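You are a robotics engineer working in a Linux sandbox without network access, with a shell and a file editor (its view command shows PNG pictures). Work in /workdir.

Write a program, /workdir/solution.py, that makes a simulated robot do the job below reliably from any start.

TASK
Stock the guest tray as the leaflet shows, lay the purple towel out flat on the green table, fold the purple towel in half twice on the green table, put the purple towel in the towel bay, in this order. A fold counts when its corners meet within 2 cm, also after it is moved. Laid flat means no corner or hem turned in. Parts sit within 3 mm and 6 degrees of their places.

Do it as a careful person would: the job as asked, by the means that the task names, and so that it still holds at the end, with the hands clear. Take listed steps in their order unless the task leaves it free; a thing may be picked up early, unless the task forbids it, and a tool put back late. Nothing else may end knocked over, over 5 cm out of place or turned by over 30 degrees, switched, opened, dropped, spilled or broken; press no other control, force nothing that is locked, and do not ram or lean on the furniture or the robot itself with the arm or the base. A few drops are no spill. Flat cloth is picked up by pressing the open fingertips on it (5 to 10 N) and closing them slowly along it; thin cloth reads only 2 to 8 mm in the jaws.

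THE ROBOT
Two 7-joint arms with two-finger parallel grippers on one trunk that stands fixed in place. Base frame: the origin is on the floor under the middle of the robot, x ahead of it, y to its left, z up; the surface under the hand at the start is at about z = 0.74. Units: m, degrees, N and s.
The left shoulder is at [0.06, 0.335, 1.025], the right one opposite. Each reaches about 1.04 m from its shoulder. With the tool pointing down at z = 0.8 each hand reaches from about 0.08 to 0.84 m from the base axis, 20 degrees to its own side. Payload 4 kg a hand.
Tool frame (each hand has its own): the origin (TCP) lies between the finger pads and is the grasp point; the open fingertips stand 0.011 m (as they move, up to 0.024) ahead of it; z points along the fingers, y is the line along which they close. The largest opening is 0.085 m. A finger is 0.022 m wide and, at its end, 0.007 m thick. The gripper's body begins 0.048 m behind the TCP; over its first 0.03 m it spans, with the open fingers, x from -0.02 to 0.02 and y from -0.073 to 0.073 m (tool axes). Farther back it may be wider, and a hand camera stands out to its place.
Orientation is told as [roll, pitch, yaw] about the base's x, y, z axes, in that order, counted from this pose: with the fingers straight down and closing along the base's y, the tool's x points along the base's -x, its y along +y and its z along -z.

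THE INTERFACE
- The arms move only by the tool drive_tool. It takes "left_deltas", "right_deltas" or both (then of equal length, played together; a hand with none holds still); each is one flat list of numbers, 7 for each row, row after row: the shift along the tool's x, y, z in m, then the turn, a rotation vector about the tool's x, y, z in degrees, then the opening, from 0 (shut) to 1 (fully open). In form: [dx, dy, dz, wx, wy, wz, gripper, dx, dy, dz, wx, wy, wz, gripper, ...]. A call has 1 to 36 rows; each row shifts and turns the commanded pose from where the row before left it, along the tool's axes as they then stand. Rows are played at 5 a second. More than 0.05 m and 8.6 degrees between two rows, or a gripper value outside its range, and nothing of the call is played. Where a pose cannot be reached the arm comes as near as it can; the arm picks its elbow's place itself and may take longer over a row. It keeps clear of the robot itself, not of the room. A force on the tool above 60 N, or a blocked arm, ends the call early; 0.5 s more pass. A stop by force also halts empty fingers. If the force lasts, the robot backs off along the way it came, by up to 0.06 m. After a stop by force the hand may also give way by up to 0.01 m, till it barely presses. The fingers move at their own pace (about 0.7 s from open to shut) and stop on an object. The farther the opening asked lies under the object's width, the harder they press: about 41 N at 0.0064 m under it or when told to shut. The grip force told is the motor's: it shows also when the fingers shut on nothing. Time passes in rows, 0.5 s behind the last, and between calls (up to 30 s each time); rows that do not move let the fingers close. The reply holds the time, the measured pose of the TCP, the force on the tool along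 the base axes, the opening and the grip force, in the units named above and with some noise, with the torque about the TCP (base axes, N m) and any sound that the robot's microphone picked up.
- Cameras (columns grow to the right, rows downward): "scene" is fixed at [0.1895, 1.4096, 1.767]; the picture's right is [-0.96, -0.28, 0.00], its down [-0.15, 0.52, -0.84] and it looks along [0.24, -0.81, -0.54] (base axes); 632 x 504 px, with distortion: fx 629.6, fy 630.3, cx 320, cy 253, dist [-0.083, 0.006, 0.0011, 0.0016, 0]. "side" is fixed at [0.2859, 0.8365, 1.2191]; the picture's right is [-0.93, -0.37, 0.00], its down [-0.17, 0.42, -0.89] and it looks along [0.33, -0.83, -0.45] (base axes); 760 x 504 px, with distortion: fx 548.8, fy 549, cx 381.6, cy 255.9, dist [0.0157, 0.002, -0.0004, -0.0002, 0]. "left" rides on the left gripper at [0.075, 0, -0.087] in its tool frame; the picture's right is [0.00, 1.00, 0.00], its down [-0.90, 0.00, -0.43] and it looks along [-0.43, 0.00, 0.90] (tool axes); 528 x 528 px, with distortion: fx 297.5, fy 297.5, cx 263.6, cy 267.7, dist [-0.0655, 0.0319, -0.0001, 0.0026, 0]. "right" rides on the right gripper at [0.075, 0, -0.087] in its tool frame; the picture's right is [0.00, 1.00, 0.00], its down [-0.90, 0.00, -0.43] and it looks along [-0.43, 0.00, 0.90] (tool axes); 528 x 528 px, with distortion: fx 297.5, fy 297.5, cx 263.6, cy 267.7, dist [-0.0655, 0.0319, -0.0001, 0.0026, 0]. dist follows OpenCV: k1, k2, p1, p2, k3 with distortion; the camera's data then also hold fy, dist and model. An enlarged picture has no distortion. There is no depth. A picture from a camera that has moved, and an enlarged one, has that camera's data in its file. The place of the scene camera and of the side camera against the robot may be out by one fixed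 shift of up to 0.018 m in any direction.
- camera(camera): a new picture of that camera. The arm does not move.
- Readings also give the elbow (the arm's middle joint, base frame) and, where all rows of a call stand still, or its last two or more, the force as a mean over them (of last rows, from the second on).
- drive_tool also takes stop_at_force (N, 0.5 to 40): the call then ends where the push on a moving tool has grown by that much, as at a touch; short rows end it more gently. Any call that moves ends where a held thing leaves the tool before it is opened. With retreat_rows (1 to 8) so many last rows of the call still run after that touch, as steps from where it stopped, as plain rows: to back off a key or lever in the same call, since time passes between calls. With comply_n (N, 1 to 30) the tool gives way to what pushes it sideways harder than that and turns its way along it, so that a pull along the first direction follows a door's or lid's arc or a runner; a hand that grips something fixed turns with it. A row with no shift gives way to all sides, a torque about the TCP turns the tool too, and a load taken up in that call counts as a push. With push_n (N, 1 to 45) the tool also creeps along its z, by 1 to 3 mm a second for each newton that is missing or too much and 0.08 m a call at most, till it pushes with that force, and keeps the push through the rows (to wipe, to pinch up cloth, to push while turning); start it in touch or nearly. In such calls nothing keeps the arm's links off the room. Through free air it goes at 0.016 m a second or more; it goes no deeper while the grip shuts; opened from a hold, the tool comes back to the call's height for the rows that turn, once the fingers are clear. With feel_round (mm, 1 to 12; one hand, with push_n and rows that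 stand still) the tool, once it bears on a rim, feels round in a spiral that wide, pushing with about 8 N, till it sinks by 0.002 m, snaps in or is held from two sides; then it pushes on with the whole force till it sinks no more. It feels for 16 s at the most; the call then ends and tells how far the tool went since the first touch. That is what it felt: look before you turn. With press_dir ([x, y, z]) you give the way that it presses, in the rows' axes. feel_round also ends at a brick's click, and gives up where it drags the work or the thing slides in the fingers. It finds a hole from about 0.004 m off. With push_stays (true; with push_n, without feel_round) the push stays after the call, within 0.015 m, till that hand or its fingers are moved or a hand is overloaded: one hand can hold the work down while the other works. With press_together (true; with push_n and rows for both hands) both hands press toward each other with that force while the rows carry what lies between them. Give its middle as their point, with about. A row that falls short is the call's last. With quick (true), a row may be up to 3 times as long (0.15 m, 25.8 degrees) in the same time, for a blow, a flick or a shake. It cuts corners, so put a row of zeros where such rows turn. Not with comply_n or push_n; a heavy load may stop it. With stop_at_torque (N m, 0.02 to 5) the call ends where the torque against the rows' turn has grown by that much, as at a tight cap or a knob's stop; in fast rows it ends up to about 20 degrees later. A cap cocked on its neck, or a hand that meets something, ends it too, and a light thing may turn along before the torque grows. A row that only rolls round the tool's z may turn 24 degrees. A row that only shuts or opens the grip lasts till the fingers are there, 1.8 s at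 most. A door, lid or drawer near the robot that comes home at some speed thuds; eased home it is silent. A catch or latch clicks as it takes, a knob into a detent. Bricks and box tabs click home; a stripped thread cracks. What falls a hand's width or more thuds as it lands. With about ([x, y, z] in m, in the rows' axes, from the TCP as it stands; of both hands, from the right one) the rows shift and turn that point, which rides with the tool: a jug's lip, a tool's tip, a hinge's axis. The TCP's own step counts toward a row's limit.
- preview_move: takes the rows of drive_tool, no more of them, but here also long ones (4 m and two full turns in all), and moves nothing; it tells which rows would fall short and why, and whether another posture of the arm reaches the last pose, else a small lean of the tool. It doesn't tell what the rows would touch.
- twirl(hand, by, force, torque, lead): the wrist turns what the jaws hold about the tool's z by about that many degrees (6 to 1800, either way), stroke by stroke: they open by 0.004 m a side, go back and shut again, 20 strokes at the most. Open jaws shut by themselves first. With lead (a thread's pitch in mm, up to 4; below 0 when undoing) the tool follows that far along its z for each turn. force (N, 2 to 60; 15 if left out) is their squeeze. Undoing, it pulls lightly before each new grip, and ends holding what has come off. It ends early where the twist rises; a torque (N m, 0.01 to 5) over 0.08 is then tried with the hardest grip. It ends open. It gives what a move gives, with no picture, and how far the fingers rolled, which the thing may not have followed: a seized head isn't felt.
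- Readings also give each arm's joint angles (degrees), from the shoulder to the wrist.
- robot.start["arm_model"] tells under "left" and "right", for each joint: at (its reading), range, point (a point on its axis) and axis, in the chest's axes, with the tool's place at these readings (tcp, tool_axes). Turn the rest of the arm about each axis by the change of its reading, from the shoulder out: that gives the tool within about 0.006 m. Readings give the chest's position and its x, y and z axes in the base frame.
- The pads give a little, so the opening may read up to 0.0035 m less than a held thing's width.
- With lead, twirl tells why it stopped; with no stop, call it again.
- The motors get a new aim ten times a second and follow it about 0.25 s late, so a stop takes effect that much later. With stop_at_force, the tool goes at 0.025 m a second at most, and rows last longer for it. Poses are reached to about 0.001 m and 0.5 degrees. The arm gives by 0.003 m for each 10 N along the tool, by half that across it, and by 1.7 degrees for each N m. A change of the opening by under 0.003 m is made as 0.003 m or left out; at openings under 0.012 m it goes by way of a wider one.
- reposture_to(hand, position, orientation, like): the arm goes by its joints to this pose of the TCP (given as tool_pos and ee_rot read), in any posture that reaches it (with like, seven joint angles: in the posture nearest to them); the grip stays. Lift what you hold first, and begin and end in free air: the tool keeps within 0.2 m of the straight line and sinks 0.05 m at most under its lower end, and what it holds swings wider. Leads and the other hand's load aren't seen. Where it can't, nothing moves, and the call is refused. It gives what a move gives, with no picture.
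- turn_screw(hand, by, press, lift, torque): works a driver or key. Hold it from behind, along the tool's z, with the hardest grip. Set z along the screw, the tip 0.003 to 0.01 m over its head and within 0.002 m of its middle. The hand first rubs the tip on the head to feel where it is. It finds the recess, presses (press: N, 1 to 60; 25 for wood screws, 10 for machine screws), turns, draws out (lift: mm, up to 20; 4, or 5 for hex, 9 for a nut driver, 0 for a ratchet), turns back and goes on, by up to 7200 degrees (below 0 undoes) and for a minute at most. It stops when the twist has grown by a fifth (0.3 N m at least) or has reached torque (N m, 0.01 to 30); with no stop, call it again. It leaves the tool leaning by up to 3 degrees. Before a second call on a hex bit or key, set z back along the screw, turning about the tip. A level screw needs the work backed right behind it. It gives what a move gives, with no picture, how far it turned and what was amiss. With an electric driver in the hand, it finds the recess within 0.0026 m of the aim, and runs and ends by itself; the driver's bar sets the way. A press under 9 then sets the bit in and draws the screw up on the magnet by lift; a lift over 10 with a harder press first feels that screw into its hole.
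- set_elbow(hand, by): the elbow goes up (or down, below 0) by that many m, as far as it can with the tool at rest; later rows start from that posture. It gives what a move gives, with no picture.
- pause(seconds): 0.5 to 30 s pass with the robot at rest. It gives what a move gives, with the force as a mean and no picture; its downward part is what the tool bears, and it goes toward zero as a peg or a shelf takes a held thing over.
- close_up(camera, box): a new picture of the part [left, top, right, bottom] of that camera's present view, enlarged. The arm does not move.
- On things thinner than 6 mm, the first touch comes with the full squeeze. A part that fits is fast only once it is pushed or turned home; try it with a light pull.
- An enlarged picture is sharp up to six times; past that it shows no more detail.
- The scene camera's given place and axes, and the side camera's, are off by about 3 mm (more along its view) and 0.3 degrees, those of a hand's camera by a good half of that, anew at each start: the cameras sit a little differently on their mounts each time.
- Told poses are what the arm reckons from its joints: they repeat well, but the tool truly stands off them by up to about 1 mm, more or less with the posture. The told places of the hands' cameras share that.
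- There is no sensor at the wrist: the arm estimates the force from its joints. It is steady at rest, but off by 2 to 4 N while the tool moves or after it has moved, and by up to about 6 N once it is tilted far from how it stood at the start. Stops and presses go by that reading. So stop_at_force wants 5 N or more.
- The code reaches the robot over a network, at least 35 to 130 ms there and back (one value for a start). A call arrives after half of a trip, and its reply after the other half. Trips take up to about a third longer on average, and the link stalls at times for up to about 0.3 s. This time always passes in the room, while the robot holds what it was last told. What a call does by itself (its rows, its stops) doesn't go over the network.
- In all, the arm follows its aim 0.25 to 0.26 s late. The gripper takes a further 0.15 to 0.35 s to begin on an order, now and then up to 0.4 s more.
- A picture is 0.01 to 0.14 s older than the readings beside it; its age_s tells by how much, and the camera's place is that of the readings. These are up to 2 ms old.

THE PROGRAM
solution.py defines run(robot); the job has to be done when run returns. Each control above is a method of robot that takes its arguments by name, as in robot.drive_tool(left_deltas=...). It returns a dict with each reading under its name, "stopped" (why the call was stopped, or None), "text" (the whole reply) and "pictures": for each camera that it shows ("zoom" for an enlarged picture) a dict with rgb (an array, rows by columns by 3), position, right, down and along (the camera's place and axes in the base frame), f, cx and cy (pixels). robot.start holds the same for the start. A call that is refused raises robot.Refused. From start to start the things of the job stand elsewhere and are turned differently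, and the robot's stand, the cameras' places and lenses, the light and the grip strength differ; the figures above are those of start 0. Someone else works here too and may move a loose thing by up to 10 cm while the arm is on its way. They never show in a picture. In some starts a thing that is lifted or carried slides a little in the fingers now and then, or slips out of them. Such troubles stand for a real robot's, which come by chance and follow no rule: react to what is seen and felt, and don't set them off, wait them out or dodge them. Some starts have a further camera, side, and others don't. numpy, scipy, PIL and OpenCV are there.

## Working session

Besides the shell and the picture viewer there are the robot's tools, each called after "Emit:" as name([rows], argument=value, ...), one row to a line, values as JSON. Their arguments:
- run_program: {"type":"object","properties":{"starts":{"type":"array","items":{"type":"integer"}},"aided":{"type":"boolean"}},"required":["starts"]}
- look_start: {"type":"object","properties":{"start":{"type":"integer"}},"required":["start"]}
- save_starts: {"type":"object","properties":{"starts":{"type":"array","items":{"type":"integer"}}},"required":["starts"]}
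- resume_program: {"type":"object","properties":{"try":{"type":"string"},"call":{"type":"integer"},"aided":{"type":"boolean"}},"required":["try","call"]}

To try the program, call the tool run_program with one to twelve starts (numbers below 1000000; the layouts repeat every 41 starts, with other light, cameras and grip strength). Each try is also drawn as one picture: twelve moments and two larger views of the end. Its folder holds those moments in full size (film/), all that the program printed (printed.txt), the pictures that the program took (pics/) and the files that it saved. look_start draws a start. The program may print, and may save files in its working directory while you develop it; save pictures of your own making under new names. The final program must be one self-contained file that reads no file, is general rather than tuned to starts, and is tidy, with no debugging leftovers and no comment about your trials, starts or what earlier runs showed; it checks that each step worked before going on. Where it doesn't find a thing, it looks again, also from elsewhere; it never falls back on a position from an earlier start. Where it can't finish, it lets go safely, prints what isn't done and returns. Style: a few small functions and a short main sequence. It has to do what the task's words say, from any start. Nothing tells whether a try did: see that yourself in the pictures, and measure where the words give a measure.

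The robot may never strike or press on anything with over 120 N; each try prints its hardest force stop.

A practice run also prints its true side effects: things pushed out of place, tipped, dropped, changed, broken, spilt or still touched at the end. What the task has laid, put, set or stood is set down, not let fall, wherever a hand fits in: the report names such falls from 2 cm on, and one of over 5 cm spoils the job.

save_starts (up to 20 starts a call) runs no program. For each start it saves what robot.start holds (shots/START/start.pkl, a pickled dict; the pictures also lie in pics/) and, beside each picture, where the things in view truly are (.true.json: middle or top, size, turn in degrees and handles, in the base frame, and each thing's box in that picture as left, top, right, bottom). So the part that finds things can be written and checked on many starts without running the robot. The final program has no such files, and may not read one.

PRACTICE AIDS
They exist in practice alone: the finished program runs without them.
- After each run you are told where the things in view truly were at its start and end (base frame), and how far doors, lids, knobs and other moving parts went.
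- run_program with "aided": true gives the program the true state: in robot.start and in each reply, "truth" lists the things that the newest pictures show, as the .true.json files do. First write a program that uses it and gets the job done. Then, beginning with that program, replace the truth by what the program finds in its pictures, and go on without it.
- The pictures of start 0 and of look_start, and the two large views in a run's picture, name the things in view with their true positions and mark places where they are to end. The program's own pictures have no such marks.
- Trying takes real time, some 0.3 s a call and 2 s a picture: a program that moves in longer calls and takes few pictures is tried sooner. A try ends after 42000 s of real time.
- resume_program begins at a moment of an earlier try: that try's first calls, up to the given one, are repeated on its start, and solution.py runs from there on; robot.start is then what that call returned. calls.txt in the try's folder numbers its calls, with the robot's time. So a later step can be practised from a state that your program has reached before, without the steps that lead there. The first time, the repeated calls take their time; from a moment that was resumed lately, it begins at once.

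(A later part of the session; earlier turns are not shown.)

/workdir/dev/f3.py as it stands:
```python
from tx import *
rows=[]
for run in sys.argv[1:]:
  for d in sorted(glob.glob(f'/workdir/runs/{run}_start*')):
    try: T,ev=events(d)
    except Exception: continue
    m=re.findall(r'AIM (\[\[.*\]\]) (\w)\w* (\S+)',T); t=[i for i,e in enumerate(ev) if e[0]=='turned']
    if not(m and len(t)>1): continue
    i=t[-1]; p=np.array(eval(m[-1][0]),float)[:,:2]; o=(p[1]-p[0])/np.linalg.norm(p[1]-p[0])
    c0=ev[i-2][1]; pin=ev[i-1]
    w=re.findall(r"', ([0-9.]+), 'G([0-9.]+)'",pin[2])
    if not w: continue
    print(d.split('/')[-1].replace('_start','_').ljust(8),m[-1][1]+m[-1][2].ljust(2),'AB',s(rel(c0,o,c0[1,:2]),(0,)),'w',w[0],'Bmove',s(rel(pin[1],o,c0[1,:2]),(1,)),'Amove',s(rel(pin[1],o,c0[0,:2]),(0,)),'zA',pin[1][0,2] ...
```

Emit:
run_program(starts=[812,815,818,821,824,827,831,835,840,844,850,853], aided=true)

```text
start 812: the program ran to its end; ended at 725 s after 335 calls; force stops 0; side effects: none; picture: runs/087_start812/film.png
truly, at the start (base frame, m): guest tray middle [0.625, -0.577, 0.753], turned -22.0 degrees; green rinsing cup middle [0.595, 0.245, 0.784], turned -87.0 degrees; green cup lid middle [0.431, 0.294, 0.759], turned -59.0 degrees; shampoo bottle middle [0.681, 0.134, 0.79], turned -87.0 degrees; body wash bottle middle [0.611, 0.131, 0.79], turned -87.0 degrees; white soap dish middle [0.405, 0.175, 0.755], turned -173.0 degrees; yellow soap bar middle [0.53, 0.142, 0.759], turned -87.0 degrees; toothbrush box middle [0.679, 0.269, 0.827], turned -87.0 degrees; toothbrush box middle [0.682, 0.209, 0.827], turned -87.0 degrees; purple towel middle [0.59, -0.144, 0.754], its own corners [[0.7, -0.006, 0.743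], [0.449, 0.009, 0.744], [0.492, -0.28, 0.743], [0.695, -0.305, 0.758]], 62% lying open; green table top [0.77, -0.15, 0.74], turned -90.0 degrees; towel bay top [0.6, -0.642, 0.745], turned -22.0 degrees; grey parts board middle [0.563, 0.189, 0.753], turned -87.0 degrees
truly, at the end (base frame, m): guest tray middle [0.625, -0.577, 0.753], turned -22.0 degrees; green rinsing cup middle [0.618, -0.429, 0.791], turned -100.0 degrees; green cup lid middle [0.618, -0.429, 0.836], turned -75.0 degrees; shampoo bottle middle [0.663, -0.521, 0.788], turned -21.0 degrees; body wash bottle middle [0.721, -0.545, 0.788], turned -22.0 degrees; white soap dish middle [0.597, -0.495, 0.769], turned 158.0 degrees; yellow soap bar middle [0.597, -0.494, 0.776], turned -22.0 degrees; toothbrush box middle [0.689, -0.449, 0.825], turned -22.0 degrees; toothbrush box middle [0.745, -0.472, 0.825], turned 158.0 degrees; purple towel middle [0.595, -0.644, 0.758], its own corners [[0.628, -0.752, 0.748], [0.617, -0.753, 0.76], [0.602, -0.742, 0.748], [0.613, -0.748, 0.751]], 28% lying open; green table top [0.77, -0.15, 0.74], turned -90.0 degrees; towel bay top [0.599, -0.642, 0.745], turned -22.0 degrees; grey parts board middle [0.563, 0.189, 0.753], turned -87.0 degrees
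truly, parts that move: brown carton left bottom flap turns from 90 (shut) to 0 (open) degrees: 0 at the start, 0 to 0 on the way, 0 at the end; brown carton front bottom flap turns from 90 (shut) to 0 (open) degrees: 0 at the start, 0 to 0 on the way, 0 at the end; brown carton back bottom flap turns from 90 (shut) to 0 (open) degrees: 0 at the start, 0 to 0 on the way, 0 at the end; brown carton right bottom flap turns from 90 (shut) to 0 (open) degrees: -0 at the start, -0 to -0 on the way, -0 at the end

start 815: the program ran to its end; ended at 788 s after 399 calls; force stops 0; side effects: none; picture: runs/087_start815/film.png
truly, at the start (base frame, m): guest tray middle [0.67, -0.578, 0.753], turned -52.0 degrees; green rinsing cup middle [0.617, 0.264, 0.784], turned -93.0 degrees; green cup lid middle [0.418, 0.284, 0.758], turned 28.0 degrees; shampoo bottle middle [0.691, 0.144, 0.79], turned -93.0 degrees; body wash bottle middle [0.621, 0.148, 0.79], turned -93.0 degrees; white soap dish middle [0.462, 0.172, 0.756], turned -93.0 degrees; yellow soap bar middle [0.542, 0.167, 0.759], turned -93.0 degrees; toothbrush box middle [0.703, 0.279, 0.827], turned -93.0 degrees; toothbrush box middle [0.7, 0.219, 0.827], turned -93.0 degrees; purple towel middle [0.633, -0.105, 0.754], its own corners [[0.745, 0.032, 0.743], [0.494, 0.049, 0.744], [0.533, -0.24, 0.743], [0.736, -0.267, 0.758]], 63% lying open; green table top [0.77, -0.1, 0.74], turned -90.0 degrees; towel bay top [0.615, -0.621, 0.745], turned -52.0 degrees
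truly, at the end (base frame, m): guest tray middle [0.67, -0.578, 0.753], turned -52.0 degrees; green rinsing cup middle [0.737, -0.447, 0.791], turned -97.0 degrees; green cup lid middle [0.737, -0.447, 0.836], turned 38.0 degrees; shampoo bottle middle [0.73, -0.549, 0.788], turned -51.0 degrees; body wash bottle middle [0.768, -0.597, 0.788], turned -53.0 degrees; white soap dish middle [0.686, -0.492, 0.769], turned -52.0 degrees; yellow soap bar middle [0.686, -0.492, 0.776], turned -53.0 degrees; toothbrush box middle [0.788, -0.499, 0.825], turned -52.0 degrees; toothbrush box middle [0.826, -0.547, 0.825], turned 128.0 degrees; purple towel middle [0.615, -0.627, 0.758], its own corners [[0.592, -0.729, 0.759], [0.593, -0.73, 0.765], [0.591, -0.735, 0.748], [0.59, -0.727, 0.754]], 27% lying open; green table top [0.77, -0.1, 0.74], turned -90.0 degrees; towel bay top [0.615, -0.622, 0.745], turned -52.0 degrees; grey parts board middle [0.579, 0.21, 0.753], turned -93.0 degrees
truly, parts that move: brown carton left bottom flap turns from 90 (shut) to 0 (open) degrees: 0 at the start, 0 to 0 on the way, 0 at the end; brown carton front bottom flap turns from 90 (shut) to 0 (open) degrees: 0 at the start, 0 to 0 on the way, 0 at the end; brown carton right bottom flap turns from 90 (shut) to 0 (open) degrees: -0 at the start, -0 to -0 on the way, -0 at the end; brown carton back bottom flap turns from 90 (shut) to 0 (open) degrees: 0 at the start, 0 to 0 on the way, 0 at the end
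Trouble: the soap dish would not go into its seat

start 818: the program ran to its end; ended at 597 s after 309 calls; force stops 0; side effects: none; picture: runs/087_start818/film.png
truly, at the start (base frame, m): guest tray middle [0.629, -0.362, 0.753], turned 89.0 degrees; green rinsing cup middle [0.456, 0.401, 0.784], turned -92.0 degrees; green cup lid middle [0.298, 0.457, 0.76], turned 54.0 degrees; shampoo bottle middle [0.532, 0.284, 0.79], turned -92.0 degrees; body wash bottle middle [0.462, 0.286, 0.79], turned -92.0 degrees; white soap dish middle [0.272, 0.253, 0.756], turned 164.0 degrees; yellow soap bar middle [0.383, 0.303, 0.759], turned -92.0 degrees; toothbrush box middle [0.541, 0.418, 0.827], turned -92.0 degrees; toothbrush box middle [0.539, 0.358, 0.827], turned -92.0 degrees; purple towel middle [0.508, 0.014, 0.754], its own corners [[0.625, 0.146, 0.743], [0.376, 0.174, 0.744], [0.403, -0.117, 0.743], [0.604, -0.152, 0.758]], 62% lying open; green table top [0.62, 0.0, 0.74], turned -90.0 degrees; towel bay top [0.699, -0.363, 0.745], turned 89.0 degrees; grey parts board middle [0.419, 0.347, 0.753], turned -92.0 degrees
truly, at the end (base frame, m): guest tray middle [0.628, -0.362, 0.753], turned 90.0 degrees; green rinsing cup middle [0.494, -0.423, 0.791], turned -95.0 degrees; green cup lid middle [0.494, -0.423, 0.836], turned 56.0 degrees; shampoo bottle middle [0.562, -0.347, 0.788], turned 90.0 degrees; body wash bottle middle [0.562, -0.285, 0.788], turned 89.0 degrees; white soap dish middle [0.562, -0.419, 0.769], turned 90.0 degrees; yellow soap bar middle [0.563, -0.419, 0.776], turned -90.0 degrees; toothbrush box middle [0.487, -0.289, 0.825], turned -90.0 degrees; toothbrush box middle [0.487, -0.349, 0.825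], turned -90.0 degrees; purple towel middle [0.698, -0.366, 0.759], its own corners [[0.619, -0.443, 0.756], [0.619, -0.442, 0.765], [0.614, -0.434, 0.748], [0.622, -0.432, 0.753]], 27% lying open; green table top [0.62, 0.0, 0.74], turned -90.0 degrees; towel bay top [0.698, -0.362, 0.745], turned 90.0 degrees; grey parts board middle [0.419, 0.347, 0.753], turned -92.0 degrees

start 821: the program ran to its end; ended at 616 s after 313 calls; force stops 0; side effects: none; picture: runs/087_start821/film.png
truly, at the start (base frame, m): guest tray middle [0.641, -0.495, 0.753], turned 103.0 degrees; green rinsing cup middle [0.298, 0.28, 0.781], turned -123.0 degrees; green cup lid middle [0.416, 0.291, 0.761], turned -88.0 degrees; shampoo bottle middle [0.59, 0.182, 0.79], turned -88.0 degrees; body wash bottle middle [0.52, 0.179, 0.79], turned -88.0 degrees; white soap dish middle [0.368, 0.175, 0.756], turned 95.0 degrees; yellow soap bar middle [0.44, 0.192, 0.759], turned -88.0 degrees; toothbrush box middle [0.591, 0.317, 0.827], turned -88.0 degrees; toothbrush box middle [0.593, 0.257, 0.827], turned -88.0 degrees; purple towel middle [0.511, -0.099, 0.754], its own corners [[0.647, 0.015, 0.743], [0.403, 0.078, 0.744], [0.388, -0.213, 0.743], [0.583, -0.277, 0.758]], 63% lying open; green table top [0.67, -0.1, 0.74], turned -90.0 degrees; towel bay top [0.709, -0.48, 0.745], turned 103.0 degrees; grey parts board middle [0.473, 0.238, 0.753], turned -88.0 degrees
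truly, at the end (base frame, m): guest tray middle [0.641, -0.495, 0.753], turned 103.0 degrees; green rinsing cup middle [0.522, -0.585, 0.791], turned -122.0 degrees; green cup lid middle [0.523, -0.585, 0.836], turned -91.0 degrees; shampoo bottle middle [0.573, -0.496, 0.788], turned 104.0 degrees; body wash bottle middle [0.559, -0.435, 0.788], turned 102.0 degrees; white soap dish middle [0.589, -0.566, 0.769], turned 103.0 degrees; yellow soap bar middle [0.59, -0.567, 0.776], turned -78.0 degrees; toothbrush box middle [0.487, -0.456, 0.825], turned -77.0 degrees; toothbrush box middle [0.5, -0.515, 0.825], turned -77.0 degrees; purple towel middle [0.705, -0.477, 0.759], its own corners [[0.656, -0.575, 0.758], [0.663, -0.571, 0.765], [0.653, -0.572, 0.748], [0.662, -0.576, 0.753]], 27% lying open; green table top [0.67, -0.1, 0.74], turned -90.0 degrees; towel bay top [0.709, -0.48, 0.745], turned 103.0 degrees; grey parts board middle [0.473, 0.238, 0.753], turned -88.0 degrees

start 824: the program ran to its end; ended at 656 s after 317 calls; force stops 0; side effects: none; picture: runs/087_start824/film.png
truly, at the start (base frame, m): guest tray middle [0.621, -0.445, 0.753], turned -69.0 degrees; green rinsing cup middle [0.562, 0.339, 0.784], turned -90.0 degrees; green cup lid middle [0.472, 0.338, 0.761], turned -90.0 degrees; shampoo bottle middle [0.642, 0.224, 0.79], turned -90.0 degrees; body wash bottle middle [0.572, 0.224, 0.79], turned -90.0 degrees; white soap dish middle [0.364, 0.195, 0.754], turned -160.0 degrees; yellow soap bar middle [0.492, 0.238, 0.759], turned -90.0 degrees; toothbrush box middle [0.647, 0.359, 0.827], turned -90.0 degrees; toothbrush box middle [0.647, 0.299, 0.827], turned -90.0 degrees; purple towel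 middle [0.604, -0.063, 0.754], its own corners [[0.746, 0.042, 0.743], [0.507, 0.121, 0.744], [0.474, -0.17, 0.743], [0.664, -0.246, 0.758]], 63% lying open; green table top [0.72, -0.05, 0.74], turned -90.0 degrees; towel bay top [0.556, -0.47, 0.745], turned -69.0 degrees; grey parts board middle [0.527, 0.283, 0.753], turned -90.0 degrees
truly, at the end (base frame, m): guest tray middle [0.621, -0.445, 0.753], turned -69.0 degrees; green rinsing cup middle [0.725, -0.339, 0.791], turned -110.0 degrees; green cup lid middle [0.726, -0.339, 0.836], turned -105.0 degrees; shampoo bottle middle [0.687, -0.435, 0.788], turned -69.0 degrees; body wash bottle middle [0.71, -0.492, 0.788], turned -68.0 degrees; white soap dish middle [0.663, -0.367, 0.769], turned 111.0 degrees; yellow soap bar middle [0.661, -0.367, 0.776], turned -69.0 degrees; toothbrush box middle [0.758, -0.406, 0.825], turned -69.0 degrees; toothbrush box middle [0.78, -0.461, 0.825], turned 111.0 degrees; purple towel middle [0.553, -0.47, 0.759], its own corners [[0.508, -0.565, 0.759], [0.511, -0.563, 0.765], [0.51, -0.569, 0.748], [0.507, -0.566, 0.754]], 26% lying open; green table top [0.72, -0.05, 0.74], turned -90.0 degrees; towel bay top [0.555, -0.47, 0.745], turned -69.0 degrees; grey parts board middle [0.527, 0.283, 0.753], turned -90.0 degrees
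truly, parts that move: brown carton left bottom flap turns from 90 (shut) to 0 (open) degrees: 0 at the start, 0 to 0 on the way, 0 at the end; brown carton front bottom flap turns from 90 (shut) to 0 (open) degrees: 0 at the start, 0 to 0 on the way, 0 at the end; brown carton back bottom flap turns from 90 (shut) to 0 (open) degrees: 0 at the start, 0 to 0 on the way, 0 at the end

start 827: the program ran to its end; ended at 811 s after 409 calls; force stops 0; side effects: none; picture: runs/087_start827/film.png
truly, at the start (base frame, m): guest tray middle [0.641, -0.508, 0.753], turned -83.0 degrees; green rinsing cup middle [0.601, 0.313, 0.784], turned -91.0 degrees; green cup lid middle [0.413, 0.34, 0.76], turned 119.0 degrees; shampoo bottle middle [0.68, 0.197, 0.79], turned -91.0 degrees; body wash bottle middle [0.61, 0.198, 0.79], turned -91.0 degrees; white soap dish middle [0.411, 0.223, 0.755], turned 164.0 degrees; yellow soap bar middle [0.53, 0.214, 0.759], turned -91.0 degrees; toothbrush box middle [0.687, 0.332, 0.827], turned -91.0 degrees; toothbrush box middle [0.686, 0.272, 0.827], turned -91.0 degrees; purple towel middle [0.634, -0.106, 0.754], its own corners [[0.732, 0.041, 0.743], [0.481, 0.035, 0.744], [0.547, -0.25, 0.743], [0.752, -0.257, 0.758]], 61% lying open; green table top [0.77, -0.1, 0.74], turned -90.0 degrees; towel bay top [0.572, -0.516, 0.745], turned -83.0 degrees; grey parts board middle [0.566, 0.258, 0.753], turned -91.0 degrees
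truly, at the end (base frame, m): guest tray middle [0.641, -0.508, 0.753], turned -83.0 degrees; green rinsing cup middle [0.767, -0.43, 0.791], turned -127.0 degrees; green cup lid middle [0.767, -0.43, 0.836], turned 94.0 degrees; shampoo bottle middle [0.709, -0.514, 0.788], turned -83.0 degrees; body wash bottle middle [0.716, -0.575, 0.788], turned -82.0 degrees; white soap dish middle [0.7, -0.443, 0.769], turned 97.0 degrees; yellow soap bar middle [0.7, -0.442, 0.776], turned -83.0 degrees; toothbrush box middle [0.791, -0.561, 0.825], turned -83.0 degrees; toothbrush box middle [0.783, -0.502, 0.825], turned 97.0 degrees; purple towel middle [0.569, -0.516, 0.759], its own corners [[0.508, -0.607, 0.759], [0.508, -0.603, 0.766], [0.513, -0.602, 0.748], [0.508, -0.606, 0.753]], 25% lying open; green table top [0.77, -0.1, 0.74], turned -90.0 degrees; towel bay top [0.572, -0.516, 0.745], turned -83.0 degrees; grey parts board middle [0.566, 0.258, 0.753], turned -91.0 degrees
truly, parts that move: brown carton left bottom flap turns from 90 (shut) to 0 (open) degrees: 0 at the start, 0 to 0 on the way, 0 at the end; brown carton front bottom flap turns from 90 (shut) to 0 (open) degrees: 0 at the start, 0 to 0 on the way, 0 at the end; brown carton back bottom flap turns from 90 (shut) to 0 (open) degrees: 0 at the start, 0 to 0 on the way, 0 at the end; brown carton right bottom flap turns from 90 (shut) to 0 (open) degrees: -0 at the start, -0 to -0 on the way, -0 at the end
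Trouble: stopped in row 6 (left hand): the held thing left the tool; the commanded pose is now the measured one
Trouble: the tray is no longer where it was
Trouble: the fingers missed the soap
Trouble: stopped in row 22 (left hand): the held thing left the tool; the commanded pose is now the measured one

start 831: the program ran to its end; ended at 706 s after 335 calls; force stops 0; side effects: none; picture: runs/087_start831/film.png
truly, at the start (base frame, m): guest tray middle [0.508, -0.523, 0.753], turned -51.0 degrees; green rinsing cup middle [0.511, 0.314, 0.784], turned -91.0 degrees; green cup lid middle [0.421, 0.315, 0.761], turned -91.0 degrees; shampoo bottle middle [0.283, 0.321, 0.755], turned -89.0 degrees; body wash bottle middle [0.519, 0.199, 0.79], turned -91.0 degrees; white soap dish middle [0.327, 0.177, 0.756], turned -108.0 degrees; yellow soap bar middle [0.44, 0.215, 0.759], turned -91.0 degrees; toothbrush box middle [0.596, 0.333, 0.827], turned -91.0 degrees; toothbrush box middle [0.595, 0.273, 0.827], turned -91.0 degrees; purple towel middle [0.489, -0.127, 0.754], its own corners [[0.636, -0.029, 0.743], [0.401, 0.061, 0.744], [0.355, -0.228, 0.743], [0.541, -0.312, 0.758]], 63% lying open; green table top [0.67, -0.1, 0.74], turned -90.0 degrees; towel bay top [0.453, -0.567, 0.745], turned -51.0 degrees; grey parts board middle [0.475, 0.259, 0.753], turned -91.0 degrees
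truly, at the end (base frame, m): guest tray middle [0.508, -0.523, 0.753], turned -51.0 degrees; green rinsing cup middle [0.573, -0.39, 0.791], turned -96.0 degrees; green cup lid middle [0.573, -0.39, 0.836], turned -94.0 degrees; shampoo bottle middle [0.567, -0.492, 0.788], turned -51.0 degrees; body wash bottle middle [0.607, -0.541, 0.788], turned -51.0 degrees; white soap dish middle [0.522, -0.436, 0.769], turned 129.0 degrees; yellow soap bar middle [0.522, -0.436, 0.776], turned -51.0 degrees; toothbrush box middle [0.663, -0.488, 0.825], turned 129.0 degrees; toothbrush box middle [0.625, -0.442, 0.825], turned -51.0 degrees; purple towel middle [0.449, -0.559, 0.76], its own corners [[0.345, -0.558, 0.758], [0.344, -0.551, 0.766], [0.339, -0.551, 0.748], [0.346, -0.552, 0.754]], 26% lying open; green table top [0.67, -0.1, 0.74], turned -90.0 degrees; towel bay top [0.453, -0.567, 0.745], turned -51.0 degrees; grey parts board middle [0.475, 0.259, 0.753], turned -91.0 degrees
truly, parts that move: brown carton left bottom flap turns from 90 (shut) to 0 (open) degrees: 0 at the start, 0 to 0 on the way, 0 at the end; brown carton front bottom flap turns from 90 (shut) to 0 (open) degrees: 0 at the start, 0 to 0 on the way, 0 at the end; brown carton back bottom flap turns from 90 (shut) to 0 (open) degrees: 0 at the start, 0 to 0 on the way, 0 at the end

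start 835: the program ran to its end; ended at 655 s after 316 calls; force stops 0; side effects: none; picture: runs/087_start835/film.png
truly, at the start (base frame, m): guest tray middle [0.744, -0.578, 0.753], turned 39.0 degrees; green rinsing cup middle [0.608, 0.287, 0.784], turned -90.0 degrees; green cup lid middle [0.518, 0.288, 0.761], turned -90.0 degrees; shampoo bottle middle [0.687, 0.171, 0.79], turned -90.0 degrees; body wash bottle middle [0.617, 0.172, 0.79], turned -90.0 degrees; white soap dish middle [0.407, 0.177, 0.754], turned 158.0 degrees; yellow soap bar middle [0.432, 0.306, 0.759], turned -104.0 degrees; toothbrush box middle [0.693, 0.306, 0.827], turned -90.0 degrees; toothbrush box middle [0.692, 0.246, 0.827], turned -90.0 degrees; purple towel middle [0.582, -0.121, 0.754], its own corners [[0.709, 0.002, 0.743], [0.462, 0.048, 0.744], [0.468, -0.244, 0.743], [0.666, -0.294, 0.758]], 62% lying open; green table top [0.77, -0.1, 0.74], turned -90.0 degrees; towel bay top [0.788, -0.633, 0.745], turned 39.0 degrees; grey parts board middle [0.572, 0.232, 0.753], turned -90.0 degrees
truly, at the end (base frame, m): guest tray middle [0.744, -0.578, 0.753], turned 39.0 degrees; green rinsing cup middle [0.612, -0.512, 0.791], turned -93.0 degrees; green cup lid middle [0.613, -0.512, 0.836], turned -89.0 degrees; shampoo bottle middle [0.714, -0.518, 0.788], turned 41.0 degrees; body wash bottle middle [0.762, -0.48, 0.788], turned 39.0 degrees; white soap dish middle [0.658, -0.564, 0.769], turned 39.0 degrees; yellow soap bar middle [0.658, -0.563, 0.776], turned -141.0 degrees; toothbrush box middle [0.665, -0.46, 0.825], turned -140.0 degrees; toothbrush box middle [0.712, -0.423, 0.825], turned -140.0 degrees; purple towel middle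 [0.797, -0.648, 0.759], its own corners [[0.797, -0.754, 0.776], [0.791, -0.749, 0.778], [0.791, -0.754, 0.748], [0.799, -0.753, 0.77]], 27% lying open; green table top [0.77, -0.1, 0.74], turned -90.0 degrees; towel bay top [0.788, -0.633, 0.745], turned 39.0 degrees; grey parts board middle [0.572, 0.232, 0.753], turned -90.0 degrees
truly, parts that move: brown carton left bottom flap turns from 90 (shut) to 0 (open) degrees: 0 at the start, 0 to 0 on the way, 0 at the end; brown carton front bottom flap turns from 90 (shut) to 0 (open) degrees: 0 at the start, 0 to 0 on the way, 0 at the end; brown carton back bottom flap turns from 90 (shut) to 0 (open) degrees: 0 at the start, 0 to 0 on the way, 0 at the end; brown carton right bottom flap turns from 90 (shut) to 0 (open) degrees: -0 at the start, -0 to -0 on the way, -0 at the end

start 840: the program ran to its end; ended at 819 s after 393 calls; force stops 0; side effects: none; picture: runs/087_start840/film.png
truly, at the start (base frame, m): guest tray middle [0.583, -0.528, 0.753], turned -41.0 degrees; green rinsing cup middle [0.57, 0.322, 0.784], turned -94.0 degrees; green cup lid middle [0.48, 0.329, 0.761], turned -94.0 degrees; shampoo bottle middle [0.641, 0.201, 0.79], turned -94.0 degrees; body wash bottle middle [0.407, 0.26, 0.79], turned 80.0 degrees; white soap dish middle [0.367, 0.346, 0.754], turned 115.0 degrees; yellow soap bar middle [0.369, 0.209, 0.758], turned 6.0 degrees; toothbrush box middle [0.656, 0.336, 0.827], turned -94.0 degrees; toothbrush box middle [0.652, 0.276, 0.827], turned -94.0 degrees; purple towel middle [0.548, -0.073, 0.754], its own corners [[0.697, 0.021, 0.743], [0.465, 0.117, 0.744], [0.411, -0.17, 0.743], [0.594, -0.26, 0.758]], 63% lying open; green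 table top [0.72, -0.1, 0.74], turned -90.0 degrees; towel bay top [0.537, -0.58, 0.745], turned -41.0 degrees; grey parts board middle [0.531, 0.27, 0.753], turned -94.0 degrees
truly, at the end (base frame, m): guest tray middle [0.583, -0.528, 0.753], turned -41.0 degrees; green rinsing cup middle [0.625, -0.386, 0.791], turned -103.0 degrees; green cup lid middle [0.624, -0.385, 0.836], turned -105.0 degrees; shampoo bottle middle [0.637, -0.487, 0.788], turned -41.0 degrees; body wash bottle middle [0.684, -0.528, 0.788], turned -42.0 degrees; white soap dish middle [0.582, -0.44, 0.769], turned 139.0 degrees; yellow soap bar middle [0.582, -0.44, 0.776], turned -41.0 degrees; toothbrush box middle [0.73, -0.468, 0.825], turned 139.0 degrees; toothbrush box middle [0.686, -0.428, 0.825], turned -41.0 degrees; purple towel middle [0.526, -0.582, 0.759], its own corners [[0.413, -0.598, 0.755], [0.426, -0.58, 0.768], [0.42, -0.585, 0.748], [0.42, -0.585, 0.754]], 26% lying open; green table top [0.72, -0.1, 0.74], turned -90.0 degrees; towel bay top [0.537, -0.58, 0.745], turned -41.0 degrees; grey parts board middle [0.531, 0.27, 0.753], turned -94.0 degrees
Trouble: the shampoo does not sit in its place
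Trouble: stopped in row 5 (right hand): the held thing left the tool; the commanded pose is now the measured one

start 844: the program ran to its end; ended at 665 s after 337 calls; force stops 0; side effects: none; picture: runs/087_start844/film.png
truly, at the start (base frame, m): guest tray middle [0.671, -0.319, 0.753], turned -96.0 degrees; green rinsing cup middle [0.656, 0.382, 0.784], turned -88.0 degrees; green cup lid middle [0.566, 0.379, 0.761], turned -88.0 degrees; shampoo bottle middle [0.74, 0.269, 0.79], turned -88.0 degrees; body wash bottle middle [0.67, 0.267, 0.79], turned -88.0 degrees; white soap dish middle [0.454, 0.365, 0.754], turned 130.0 degrees; yellow soap bar middle [0.487, 0.258, 0.759], turned 75.0 degrees; toothbrush box middle [0.741, 0.404, 0.827], turned -88.0 degrees; toothbrush box middle [0.743, 0.344, 0.827], turned -88.0 degrees; purple towel middle [0.626, 0.012, 0.754], its own corners [[0.787, 0.084, 0.743], [0.571, 0.213, 0.744], [0.476, -0.064, 0.743], [0.645, -0.179, 0.758]], 63% lying open; green table top [0.82, 0.0, 0.74], turned -90.0 degrees; towel bay top [0.601, -0.311, 0.745], turned -96.0 degrees
truly, at the end (base frame, m): guest tray middle [0.671, -0.319, 0.753], turned -96.0 degrees; green rinsing cup middle [0.811, -0.272, 0.791], turned -90.0 degrees; green cup lid middle [0.811, -0.273, 0.836], turned -92.0 degrees; shampoo bottle middle [0.734, -0.341, 0.788], turned -96.0 degrees; body wash bottle middle [0.727, -0.403, 0.788], turned -94.0 degrees; white soap dish middle [0.743, -0.269, 0.769], turned 84.0 degrees; yellow soap bar middle [0.743, -0.269, 0.776], turned 84.0 degrees; toothbrush box middle [0.804, -0.406, 0.825], turned -96.0 degrees; toothbrush box middle [0.811, -0.347, 0.825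], turned -96.0 degrees; purple towel middle [0.597, -0.311, 0.76], its own corners [[0.513, -0.381, 0.758], [0.517, -0.376, 0.769], [0.515, -0.379, 0.748], [0.511, -0.376, 0.753]], 25% lying open; green table top [0.82, 0.0, 0.74], turned -90.0 degrees; towel bay top [0.601, -0.311, 0.745], turned -96.0 degrees; grey parts board middle [0.622, 0.325, 0.753], turned -88.0 degrees
Trouble: stopped in row 5 (left hand): the held thing left the tool; the commanded pose is now the measured one

start 850: the program ran to its end; ended at 722 s after 347 calls; force stops 0; side effects: none; picture: runs/087_start850/film.png
truly, at the start (base frame, m): guest tray middle [0.641, -0.502, 0.753], turned -55.0 degrees; green rinsing cup middle [0.6, 0.342, 0.784], turned -94.0 degrees; green cup lid middle [0.51, 0.348, 0.761], turned -94.0 degrees; shampoo bottle middle [0.427, 0.355, 0.79], turned -4.0 degrees; body wash bottle middle [0.449, 0.44, 0.755], turned -3.0 degrees; white soap dish middle [0.417, 0.264, 0.756], turned 71.0 degrees; yellow soap bar middle [0.523, 0.247, 0.759], turned -94.0 degrees; toothbrush box middle [0.686, 0.356, 0.827], turned -94.0 degrees; toothbrush box middle [0.682, 0.296, 0.827], turned -94.0 degrees; purple towel middle [0.569, -0.049, 0.754], its own corners [[0.7, 0.069, 0.743], [0.455, 0.125, 0.744], [0.45, -0.167, 0.743], [0.646, -0.225, 0.758]], 62% lying open; green table top [0.77, -0.05, 0.74], turned -90.0 degrees; towel bay top [0.584, -0.542, 0.745], turned -55.0 degrees; grey parts board middle [0.561, 0.289, 0.753], turned -94.0 degrees
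truly, at the end (base frame, m): guest tray middle [0.641, -0.502, 0.753], turned -55.0 degrees; green rinsing cup middle [0.717, -0.374, 0.791], turned -100.0 degrees; green cup lid middle [0.717, -0.375, 0.836], turned -99.0 degrees; shampoo bottle middle [0.703, -0.477, 0.788], turned -56.0 degrees; body wash bottle middle [0.738, -0.527, 0.788], turned -56.0 degrees; white soap dish middle [0.663, -0.416, 0.769], turned -55.0 degrees; yellow soap bar middle [0.662, -0.417, 0.776], turned -55.0 degrees; toothbrush box middle [0.799, -0.48, 0.825], turned 125.0 degrees; toothbrush box middle [0.764, -0.431, 0.825], turned -55.0 degrees; purple towel middle [0.577, -0.54, 0.76], its own corners [[0.47, -0.522, 0.759], [0.476, -0.52, 0.768], [0.473, -0.52, 0.748], [0.472, -0.519, 0.754]], 26% lying open; green table top [0.77, -0.05, 0.74], turned -90.0 degrees; towel bay top [0.584, -0.542, 0.745], turned -55.0 degrees; grey parts board middle [0.561, 0.289, 0.753], turned -94.0 degrees
truly, parts that move: brown carton left bottom flap turns from 90 (shut) to 0 (open) degrees: 0 at the start, 0 to 0 on the way, 0 at the end; brown carton front bottom flap turns from 90 (shut) to 0 (open) degrees: 0 at the start, 0 to 0 on the way, 0 at the end; brown carton back bottom flap turns from 90 (shut) to 0 (open) degrees: 0 at the start, 0 to 0 on the way, 0 at the end; brown carton right bottom flap turns from 90 (shut) to 0 (open) degrees: -0 at the start, -0 to -0 on the way, -0 at the end
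Trouble: stopped in row 9 (left hand): the held thing left the tool; the commanded pose is now the measured one

start 853: the program ran to its end; ended at 702 s after 319 calls; force stops 0; side effects: none; picture: runs/087_start853/film.png
truly, at the start (base frame, m): guest tray middle [0.625, -0.577, 0.753], turned -22.0 degrees; green rinsing cup middle [0.595, 0.245, 0.784], turned -87.0 degrees; green cup lid middle [0.431, 0.294, 0.759], turned -59.0 degrees; shampoo bottle middle [0.681, 0.134, 0.79], turned -87.0 degrees; body wash bottle middle [0.611, 0.131, 0.79], turned -87.0 degrees; white soap dish middle [0.405, 0.175, 0.755], turned -173.0 degrees; yellow soap bar middle [0.53, 0.142, 0.759], turned -87.0 degrees; toothbrush box middle [0.679, 0.269, 0.827], turned -87.0 degrees; toothbrush box middle [0.682, 0.209, 0.827], turned -87.0 degrees; purple towel middle [0.59, -0.144, 0.754], its own corners [[0.7, -0.006, 0.743], [0.449, 0.009, 0.744], [0.492, -0.28, 0.743], [0.695, -0.305, 0.758]], 62% lying open; green table top [0.77, -0.15, 0.74], turned -90.0 degrees; towel bay top [0.599, -0.642, 0.745], turned -22.0 degrees; grey parts board middle [0.563, 0.188, 0.753], turned -87.0 degrees
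truly, at the end (base frame, m): guest tray middle [0.625, -0.577, 0.753], turned -22.0 degrees; green rinsing cup middle [0.618, -0.429, 0.791], turned -97.0 degrees; green cup lid middle [0.617, -0.429, 0.836], turned -67.0 degrees; shampoo bottle middle [0.663, -0.521, 0.788], turned -21.0 degrees; body wash bottle middle [0.72, -0.544, 0.788], turned -22.0 degrees; white soap dish middle [0.596, -0.494, 0.769], turned 158.0 degrees; yellow soap bar middle [0.596, -0.495, 0.776], turned -22.0 degrees; toothbrush box middle [0.689, -0.449, 0.825], turned -22.0 degrees; toothbrush box middle [0.745, -0.473, 0.825], turned 158.0 degrees; purple towel middle [0.594, -0.646, 0.758], its own corners [[0.65, -0.746, 0.754], [0.64, -0.741, 0.768], [0.639, -0.74, 0.748], [0.634, -0.745, 0.753]], 26% lying open; green table top [0.77, -0.15, 0.74], turned -90.0 degrees; towel bay top [0.599, -0.642, 0.745], turned -22.0 degrees; grey parts board middle [0.563, 0.188, 0.753], turned -87.0 degrees
```

```bash
cd /workdir && python3 dev/tx.py 087; python3 dev/f3.py 087; cut -c1-250 runs/087_start840/log.txt | grep -n -A1 TOWEL | tail -40
```

```text
087_812 d2 T0 r1  AB,DC  -3, 12   0, -4 | aim  -4,  8 | ABD  -3, 14   0,  7   2, -4 zB 19 [18 18] | bay   1, 28   6, 18   2, 12 zB 15 [18 27] 
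087_815 d1 T1 r1  AB,DC  -5, 17  -3, -9 | aim  -4,  8 | ABD   0,  2  -3,  6   0, -8 zB 21 [10 14] | bay  -5, -4  -5, -2  -5, -7 zB 20 [ 8  8] 
087_818 d1 T0 r1  AB,DC  -7, 13  -7, -4 | aim   0, 12 | ABD  -4, 14  -3, 10  -4, -3 zB 20 [17 17] | bay  -5,  9  -5,  8  -8, -2 zB 20 [11 11] 
087_821 d1 T0 l1  AB,DC  -2, 14  -7, -1 | aim  -7, 12 | ABD  -1,  4  -6,  1  -4,  0 zB 21 [ 6  6] | bay  -2,  4 -10,  2  -8,  6 zB 20 [10 10] 
087_824 d1 T0 l1  AB,DC   2, 15   0, -4 | aim  -7, 10 | ABD   0,  2  -4,  0   4, -4 zB 22 [ 7  8] | bay   0, -4  -3, -5   2, -4 zB 20 [ 6  6] 
087_827 d1 T4 r1  AB,DC   0, 17   4, -5 | aim  -1, 10 | ABD   7,  3   2,  4   7, -4 zB 21 [ 8  9] | bay   6,  4   5,  0   6,  3 zB 21 [ 6  7] 
087_831 d2 T0 l1  AB,DC -10, 15  -6,-11 | aim  -3,  7 | ABD  -5,  4  -3,  2  -2,-11 zB 23 [15 15] | bay  -9,  0  -3, -4  -5, -5 zB 21 [ 7  9] 
087_835 d2 T0 r1  AB,DC   3, 18  -5, -4 | aim  -8, 10 | ABD   1,  5  -5,  7  -1, -3 zB 23 [ 8 10] | bay  -4,  4  -3, -4  -7,  5 zB 33 [ 8  8] 
087_840 d2 T2 l1  AB,DC  -2,  7   2, -3 | aim  -4,  9 | ABD  -1, 15   0,  0   3, -2 zB 24 [17 17] | bay  -3, 15  -2, -8   0,  0 zB 23 [22 22] 
087_844 d2 T1 l1  AB,DC   2, 14   1, -8 | aim  -5,  6 | ABD   0,  3  -6,  0   3, -9 zB 24 [12 12] | bay   2,  2  -2, -3   4, -3 zB 24 [ 6  6] 
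087_850 d2 T1 l1  AB,DC  -2, 13  -1, -7 | aim  -4,  3 | ABD   2,  4  -5,  2   2, -8 zB 24 [12 12] | bay   0,  4  -2, -2   1,  0 zB 23 [ 6  6] 
087_853 d2 T0 r1  AB,DC   0, 14   5, -6 | aim  -2,  7 | ABD   5, 12  -1,  7   7, -5 zB 22 [17 17] | bay   2, 12   1,  1   6, -3 zB 23 [16 16] 
087_812  r1  AB  -3, 12 w ('0.0081', '14.9') Bmove -27,  4 Amove   3, 40 zA 780.0 804.0 fold  -3, 14   0,  7   2, -4 edge-B [-65.   2.]
087_815  r1  AB  -5, 17 w ('0.0079', '14.2') Bmove -31,  6 Amove   8, 34 zA 778.0 799.0 fold   0,  2  -3,  6   0, -8 edge-B [-68.   5.]
087_818  r1  AB  -7, 13 w ('0.0073', '25.5') Bmove -35,  4 Amove   4, 43 zA 778.0 801.0 fold  -4, 14  -3, 10  -4, -3 edge-B [-72.   6.]
087_821  l1  AB  -2, 14 w ('0.0076', '21.4') Bmove -30, 10 Amove  -4, 11 zA 771.0 801.0 fold  -1,  4  -6,  1  -4,  0 edge-B [-66.   7.]
087_824  l1  AB   2, 15 w ('0.0077', '22.9') Bmove -26, 10 Amove  -3, 11 zA 769.0 796.0 fold   0,  2  -4,  0   4, -4 edge-B [-64.   6.]
087_827  r1  AB   0, 17 w ('0.0076', '21.8') Bmove -31, 10 Amove   1, 17 zA 776.0 803.0 fold   7,  3   2,  4   7, -4 edge-B [-65.   9.]
087_831  l1  AB -10, 15 w ('0.0084', '13.7') Bmove -31,  9 Amove   5, 51 zA 784.0 801.0 fold  -5,  4  -3,  2  -2,-11 edge-B [-70.   8.]
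087_835  r1  AB   3, 18 w ('0.0075', '15.3') Bmove -29,  7 Amove  -1, 13 zA 776.0 802.0 fold   1,  5  -5,  7  -1, -3 edge-B [-63.   5.]
087_840  l1  AB  -2,  7 w ('0.0075', '29.2') Bmove -28, 12 Amove  -2, 16 zA 768.0 801.0 fold  -1, 15   0,  0   3, -2 edge-B [-66.   6.]
087_844  l1  AB   2, 14 w ('0.0077', '18.4') Bmove -30,  9 Amove   0, 22 zA 779.0 803.0 fold   0,  3  -6,  0   3, -9 edge-B [-64.   6.]
087_850  l1  AB  -2, 13 w ('0.0077', '16.7') Bmove -31,  8 Amove  -2, 16 zA 779.0 801.0 fold   2,  4  -5,  2   2, -8 edge-B [-66.   3.]
087_853  r1  AB   0, 14 w ('0.0081', '17.8') Bmove -32,  5 Amove   1, 22 zA 782.0 807.0 fold   5, 12  -1,  7   7, -5 edge-B [-64.   5.]
266-[346 711 1137]    true [[665, 59, 743], [388, 90, 741], [408, -215, 750], [620, -243, 759]] 0.8 0.777
267:[348 722 1187] TOWEL laid 
268-[348 722 1187]    true [[667, 92, 743], [393, 91, 748], [394, -221, 758], [664, -223, 744]] 0.88 0.775
269:[349 726 1200] TOWEL let go 
270-[349 726 1200]    true [[667, 92, 743], [351, 96, 745], [348, -217, 743], [664, -223, 744]] 1.0 0.748
271:[352 728 1205] TOWEL look [[664, 90], [351, 97], [347, -215], [665, -220]] [313 311 317 310] 0.097
272-[352 728 1205]    true [[667, 92, 743], [351, 96, 745], [348, -217, 743], [664, -223, 744]] 1.0 0.748
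--
274:[356 736 1227] TOWEL pinched [('left', 0.0067, 'G32.6', [0.5, 1.0, 5.8], array([0.6208, 0.0765, 0.7663]), np.float64(0.0461), [33.0, 61.7, 23.1, 60.0, -23.9, 67.1, 80.0]), ('right', 0.0043, 'G40.1', [0.8, 0.0, 6.4], array([ 0.6219, -0.2059,  0.7688])
275-[356 736 1227]    true [[621, 91, 743], [351, 96, 745], [348, -218, 743], [621, -221, 751]] 0.91 0.767
276:[357 740 1245] TOWEL turned 
277-[357 740 1245]    true [[397, 82, 765], [351, 96, 745], [348, -218, 743], [392, -217, 766]] 0.5 0.782
278:[358 744 1255] TOWEL let go 
279-[358 744 1255]    true [[353, 89, 765], [351, 96, 747], [348, -218, 743], [346, -215, 756]] 0.51 0.765
280:[364 748 1262] TOWEL look [[504, 88], [350, 95], [344, -216], [501, -233]] [153 310 158 321] 0.0479
281-[364 748 1262]    true [[353, 89, 765], [351, 96, 747], [348, -218, 743], [346, -215, 756]] 0.51 0.765
--
284:[369 760 1291] TOWEL pinched [('left', 0.0075, 'G29.2', [2.0, 1.8, 6.6], array([0.4178, 0.047 , 0.7701]), np.float64(0.0464), [54.4, 43.1, 32.5, 111.6, -54.9, 38.1, 16.6])]
285-[369 760 1291]    true [[355, 73, 768], [379, 84, 743], [348, -217, 743], [346, -214, 757]] 0.47 0.78
286:[370 764 1311] TOWEL turned 
287-[370 764 1311]    true [[345, -184, 801], [370, -140, 766], [348, -218, 743], [345, -215, 754]] 0.25 0.814
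288:[371 768 1322] TOWEL let go 
289-[371 768 1322]    true [[349, -232, 746], [348, -217, 764], [348, -217, 743], [345, -215, 748]] 0.27 0.78
--
293:[381 781 1339] TOWEL look [[502, -80], [346, -61], [351, -234], [501, -228]] [157 172 149 148] 0.024
294-[381 781 1339]    true [[349, -232, 746], [348, -217, 764], [348, -217, 743], [345, -215, 748]] 0.27 0.78
--
297:[386 793 1369] TOWEL pinched [('right', 0.0133, 'G33.1', [-1.8, -3.1, 6.2], array([ 0.4012, -0.1784,  0.7765]), np.float64(0.0617), [9.2, 35.7, 2.2, 126.0, -54.8, 25.9, 44.9])]
298-[386 793 1369]    true [[355, -202, 758], [354, -173, 803], [355, -193, 747], [349, -194, 764]] 0.22 0.803
299:[387 796 1391] TOWEL lifted 
300-[387 796 1391]    true [[354, -98, 899], [353, -58, 940], [352, -89, 886], [348, -89, 904]] 0.12 0.94
301:[388 804 1441] TOWEL over 
302-[388 804 1441]    true [[544, -486, 904], [568, -456, 948], [545, -475, 893], [543, -475, 909]] 0.14 0.948
303:[389 808 1484] TOWEL in (0.0116, 26.8, [1.1, 0.1, 1.1])
304-[389 808 1484]    true [[451, -567, 789], [487, -524, 803], [447, -570, 772], [451, -557, 789]] 0.2 0.815
305:[390 811 1497] TOWEL let go 
306-[390 811 1497]    true [[413, -598, 755], [426, -580, 768], [420, -585, 748], [420, -585, 754]] 0.26 0.795
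--
309:[392 817 1504] TOWEL stowed [[520, -467], [412, -597], [539, -688], [628, -595]] [169 156 128 167] 0.0237
310-[392 817 1504]    true [[413, -598, 755], [426, -580, 768], [420, -585, 748], [420, -585, 754]] 0.26 0.795
```

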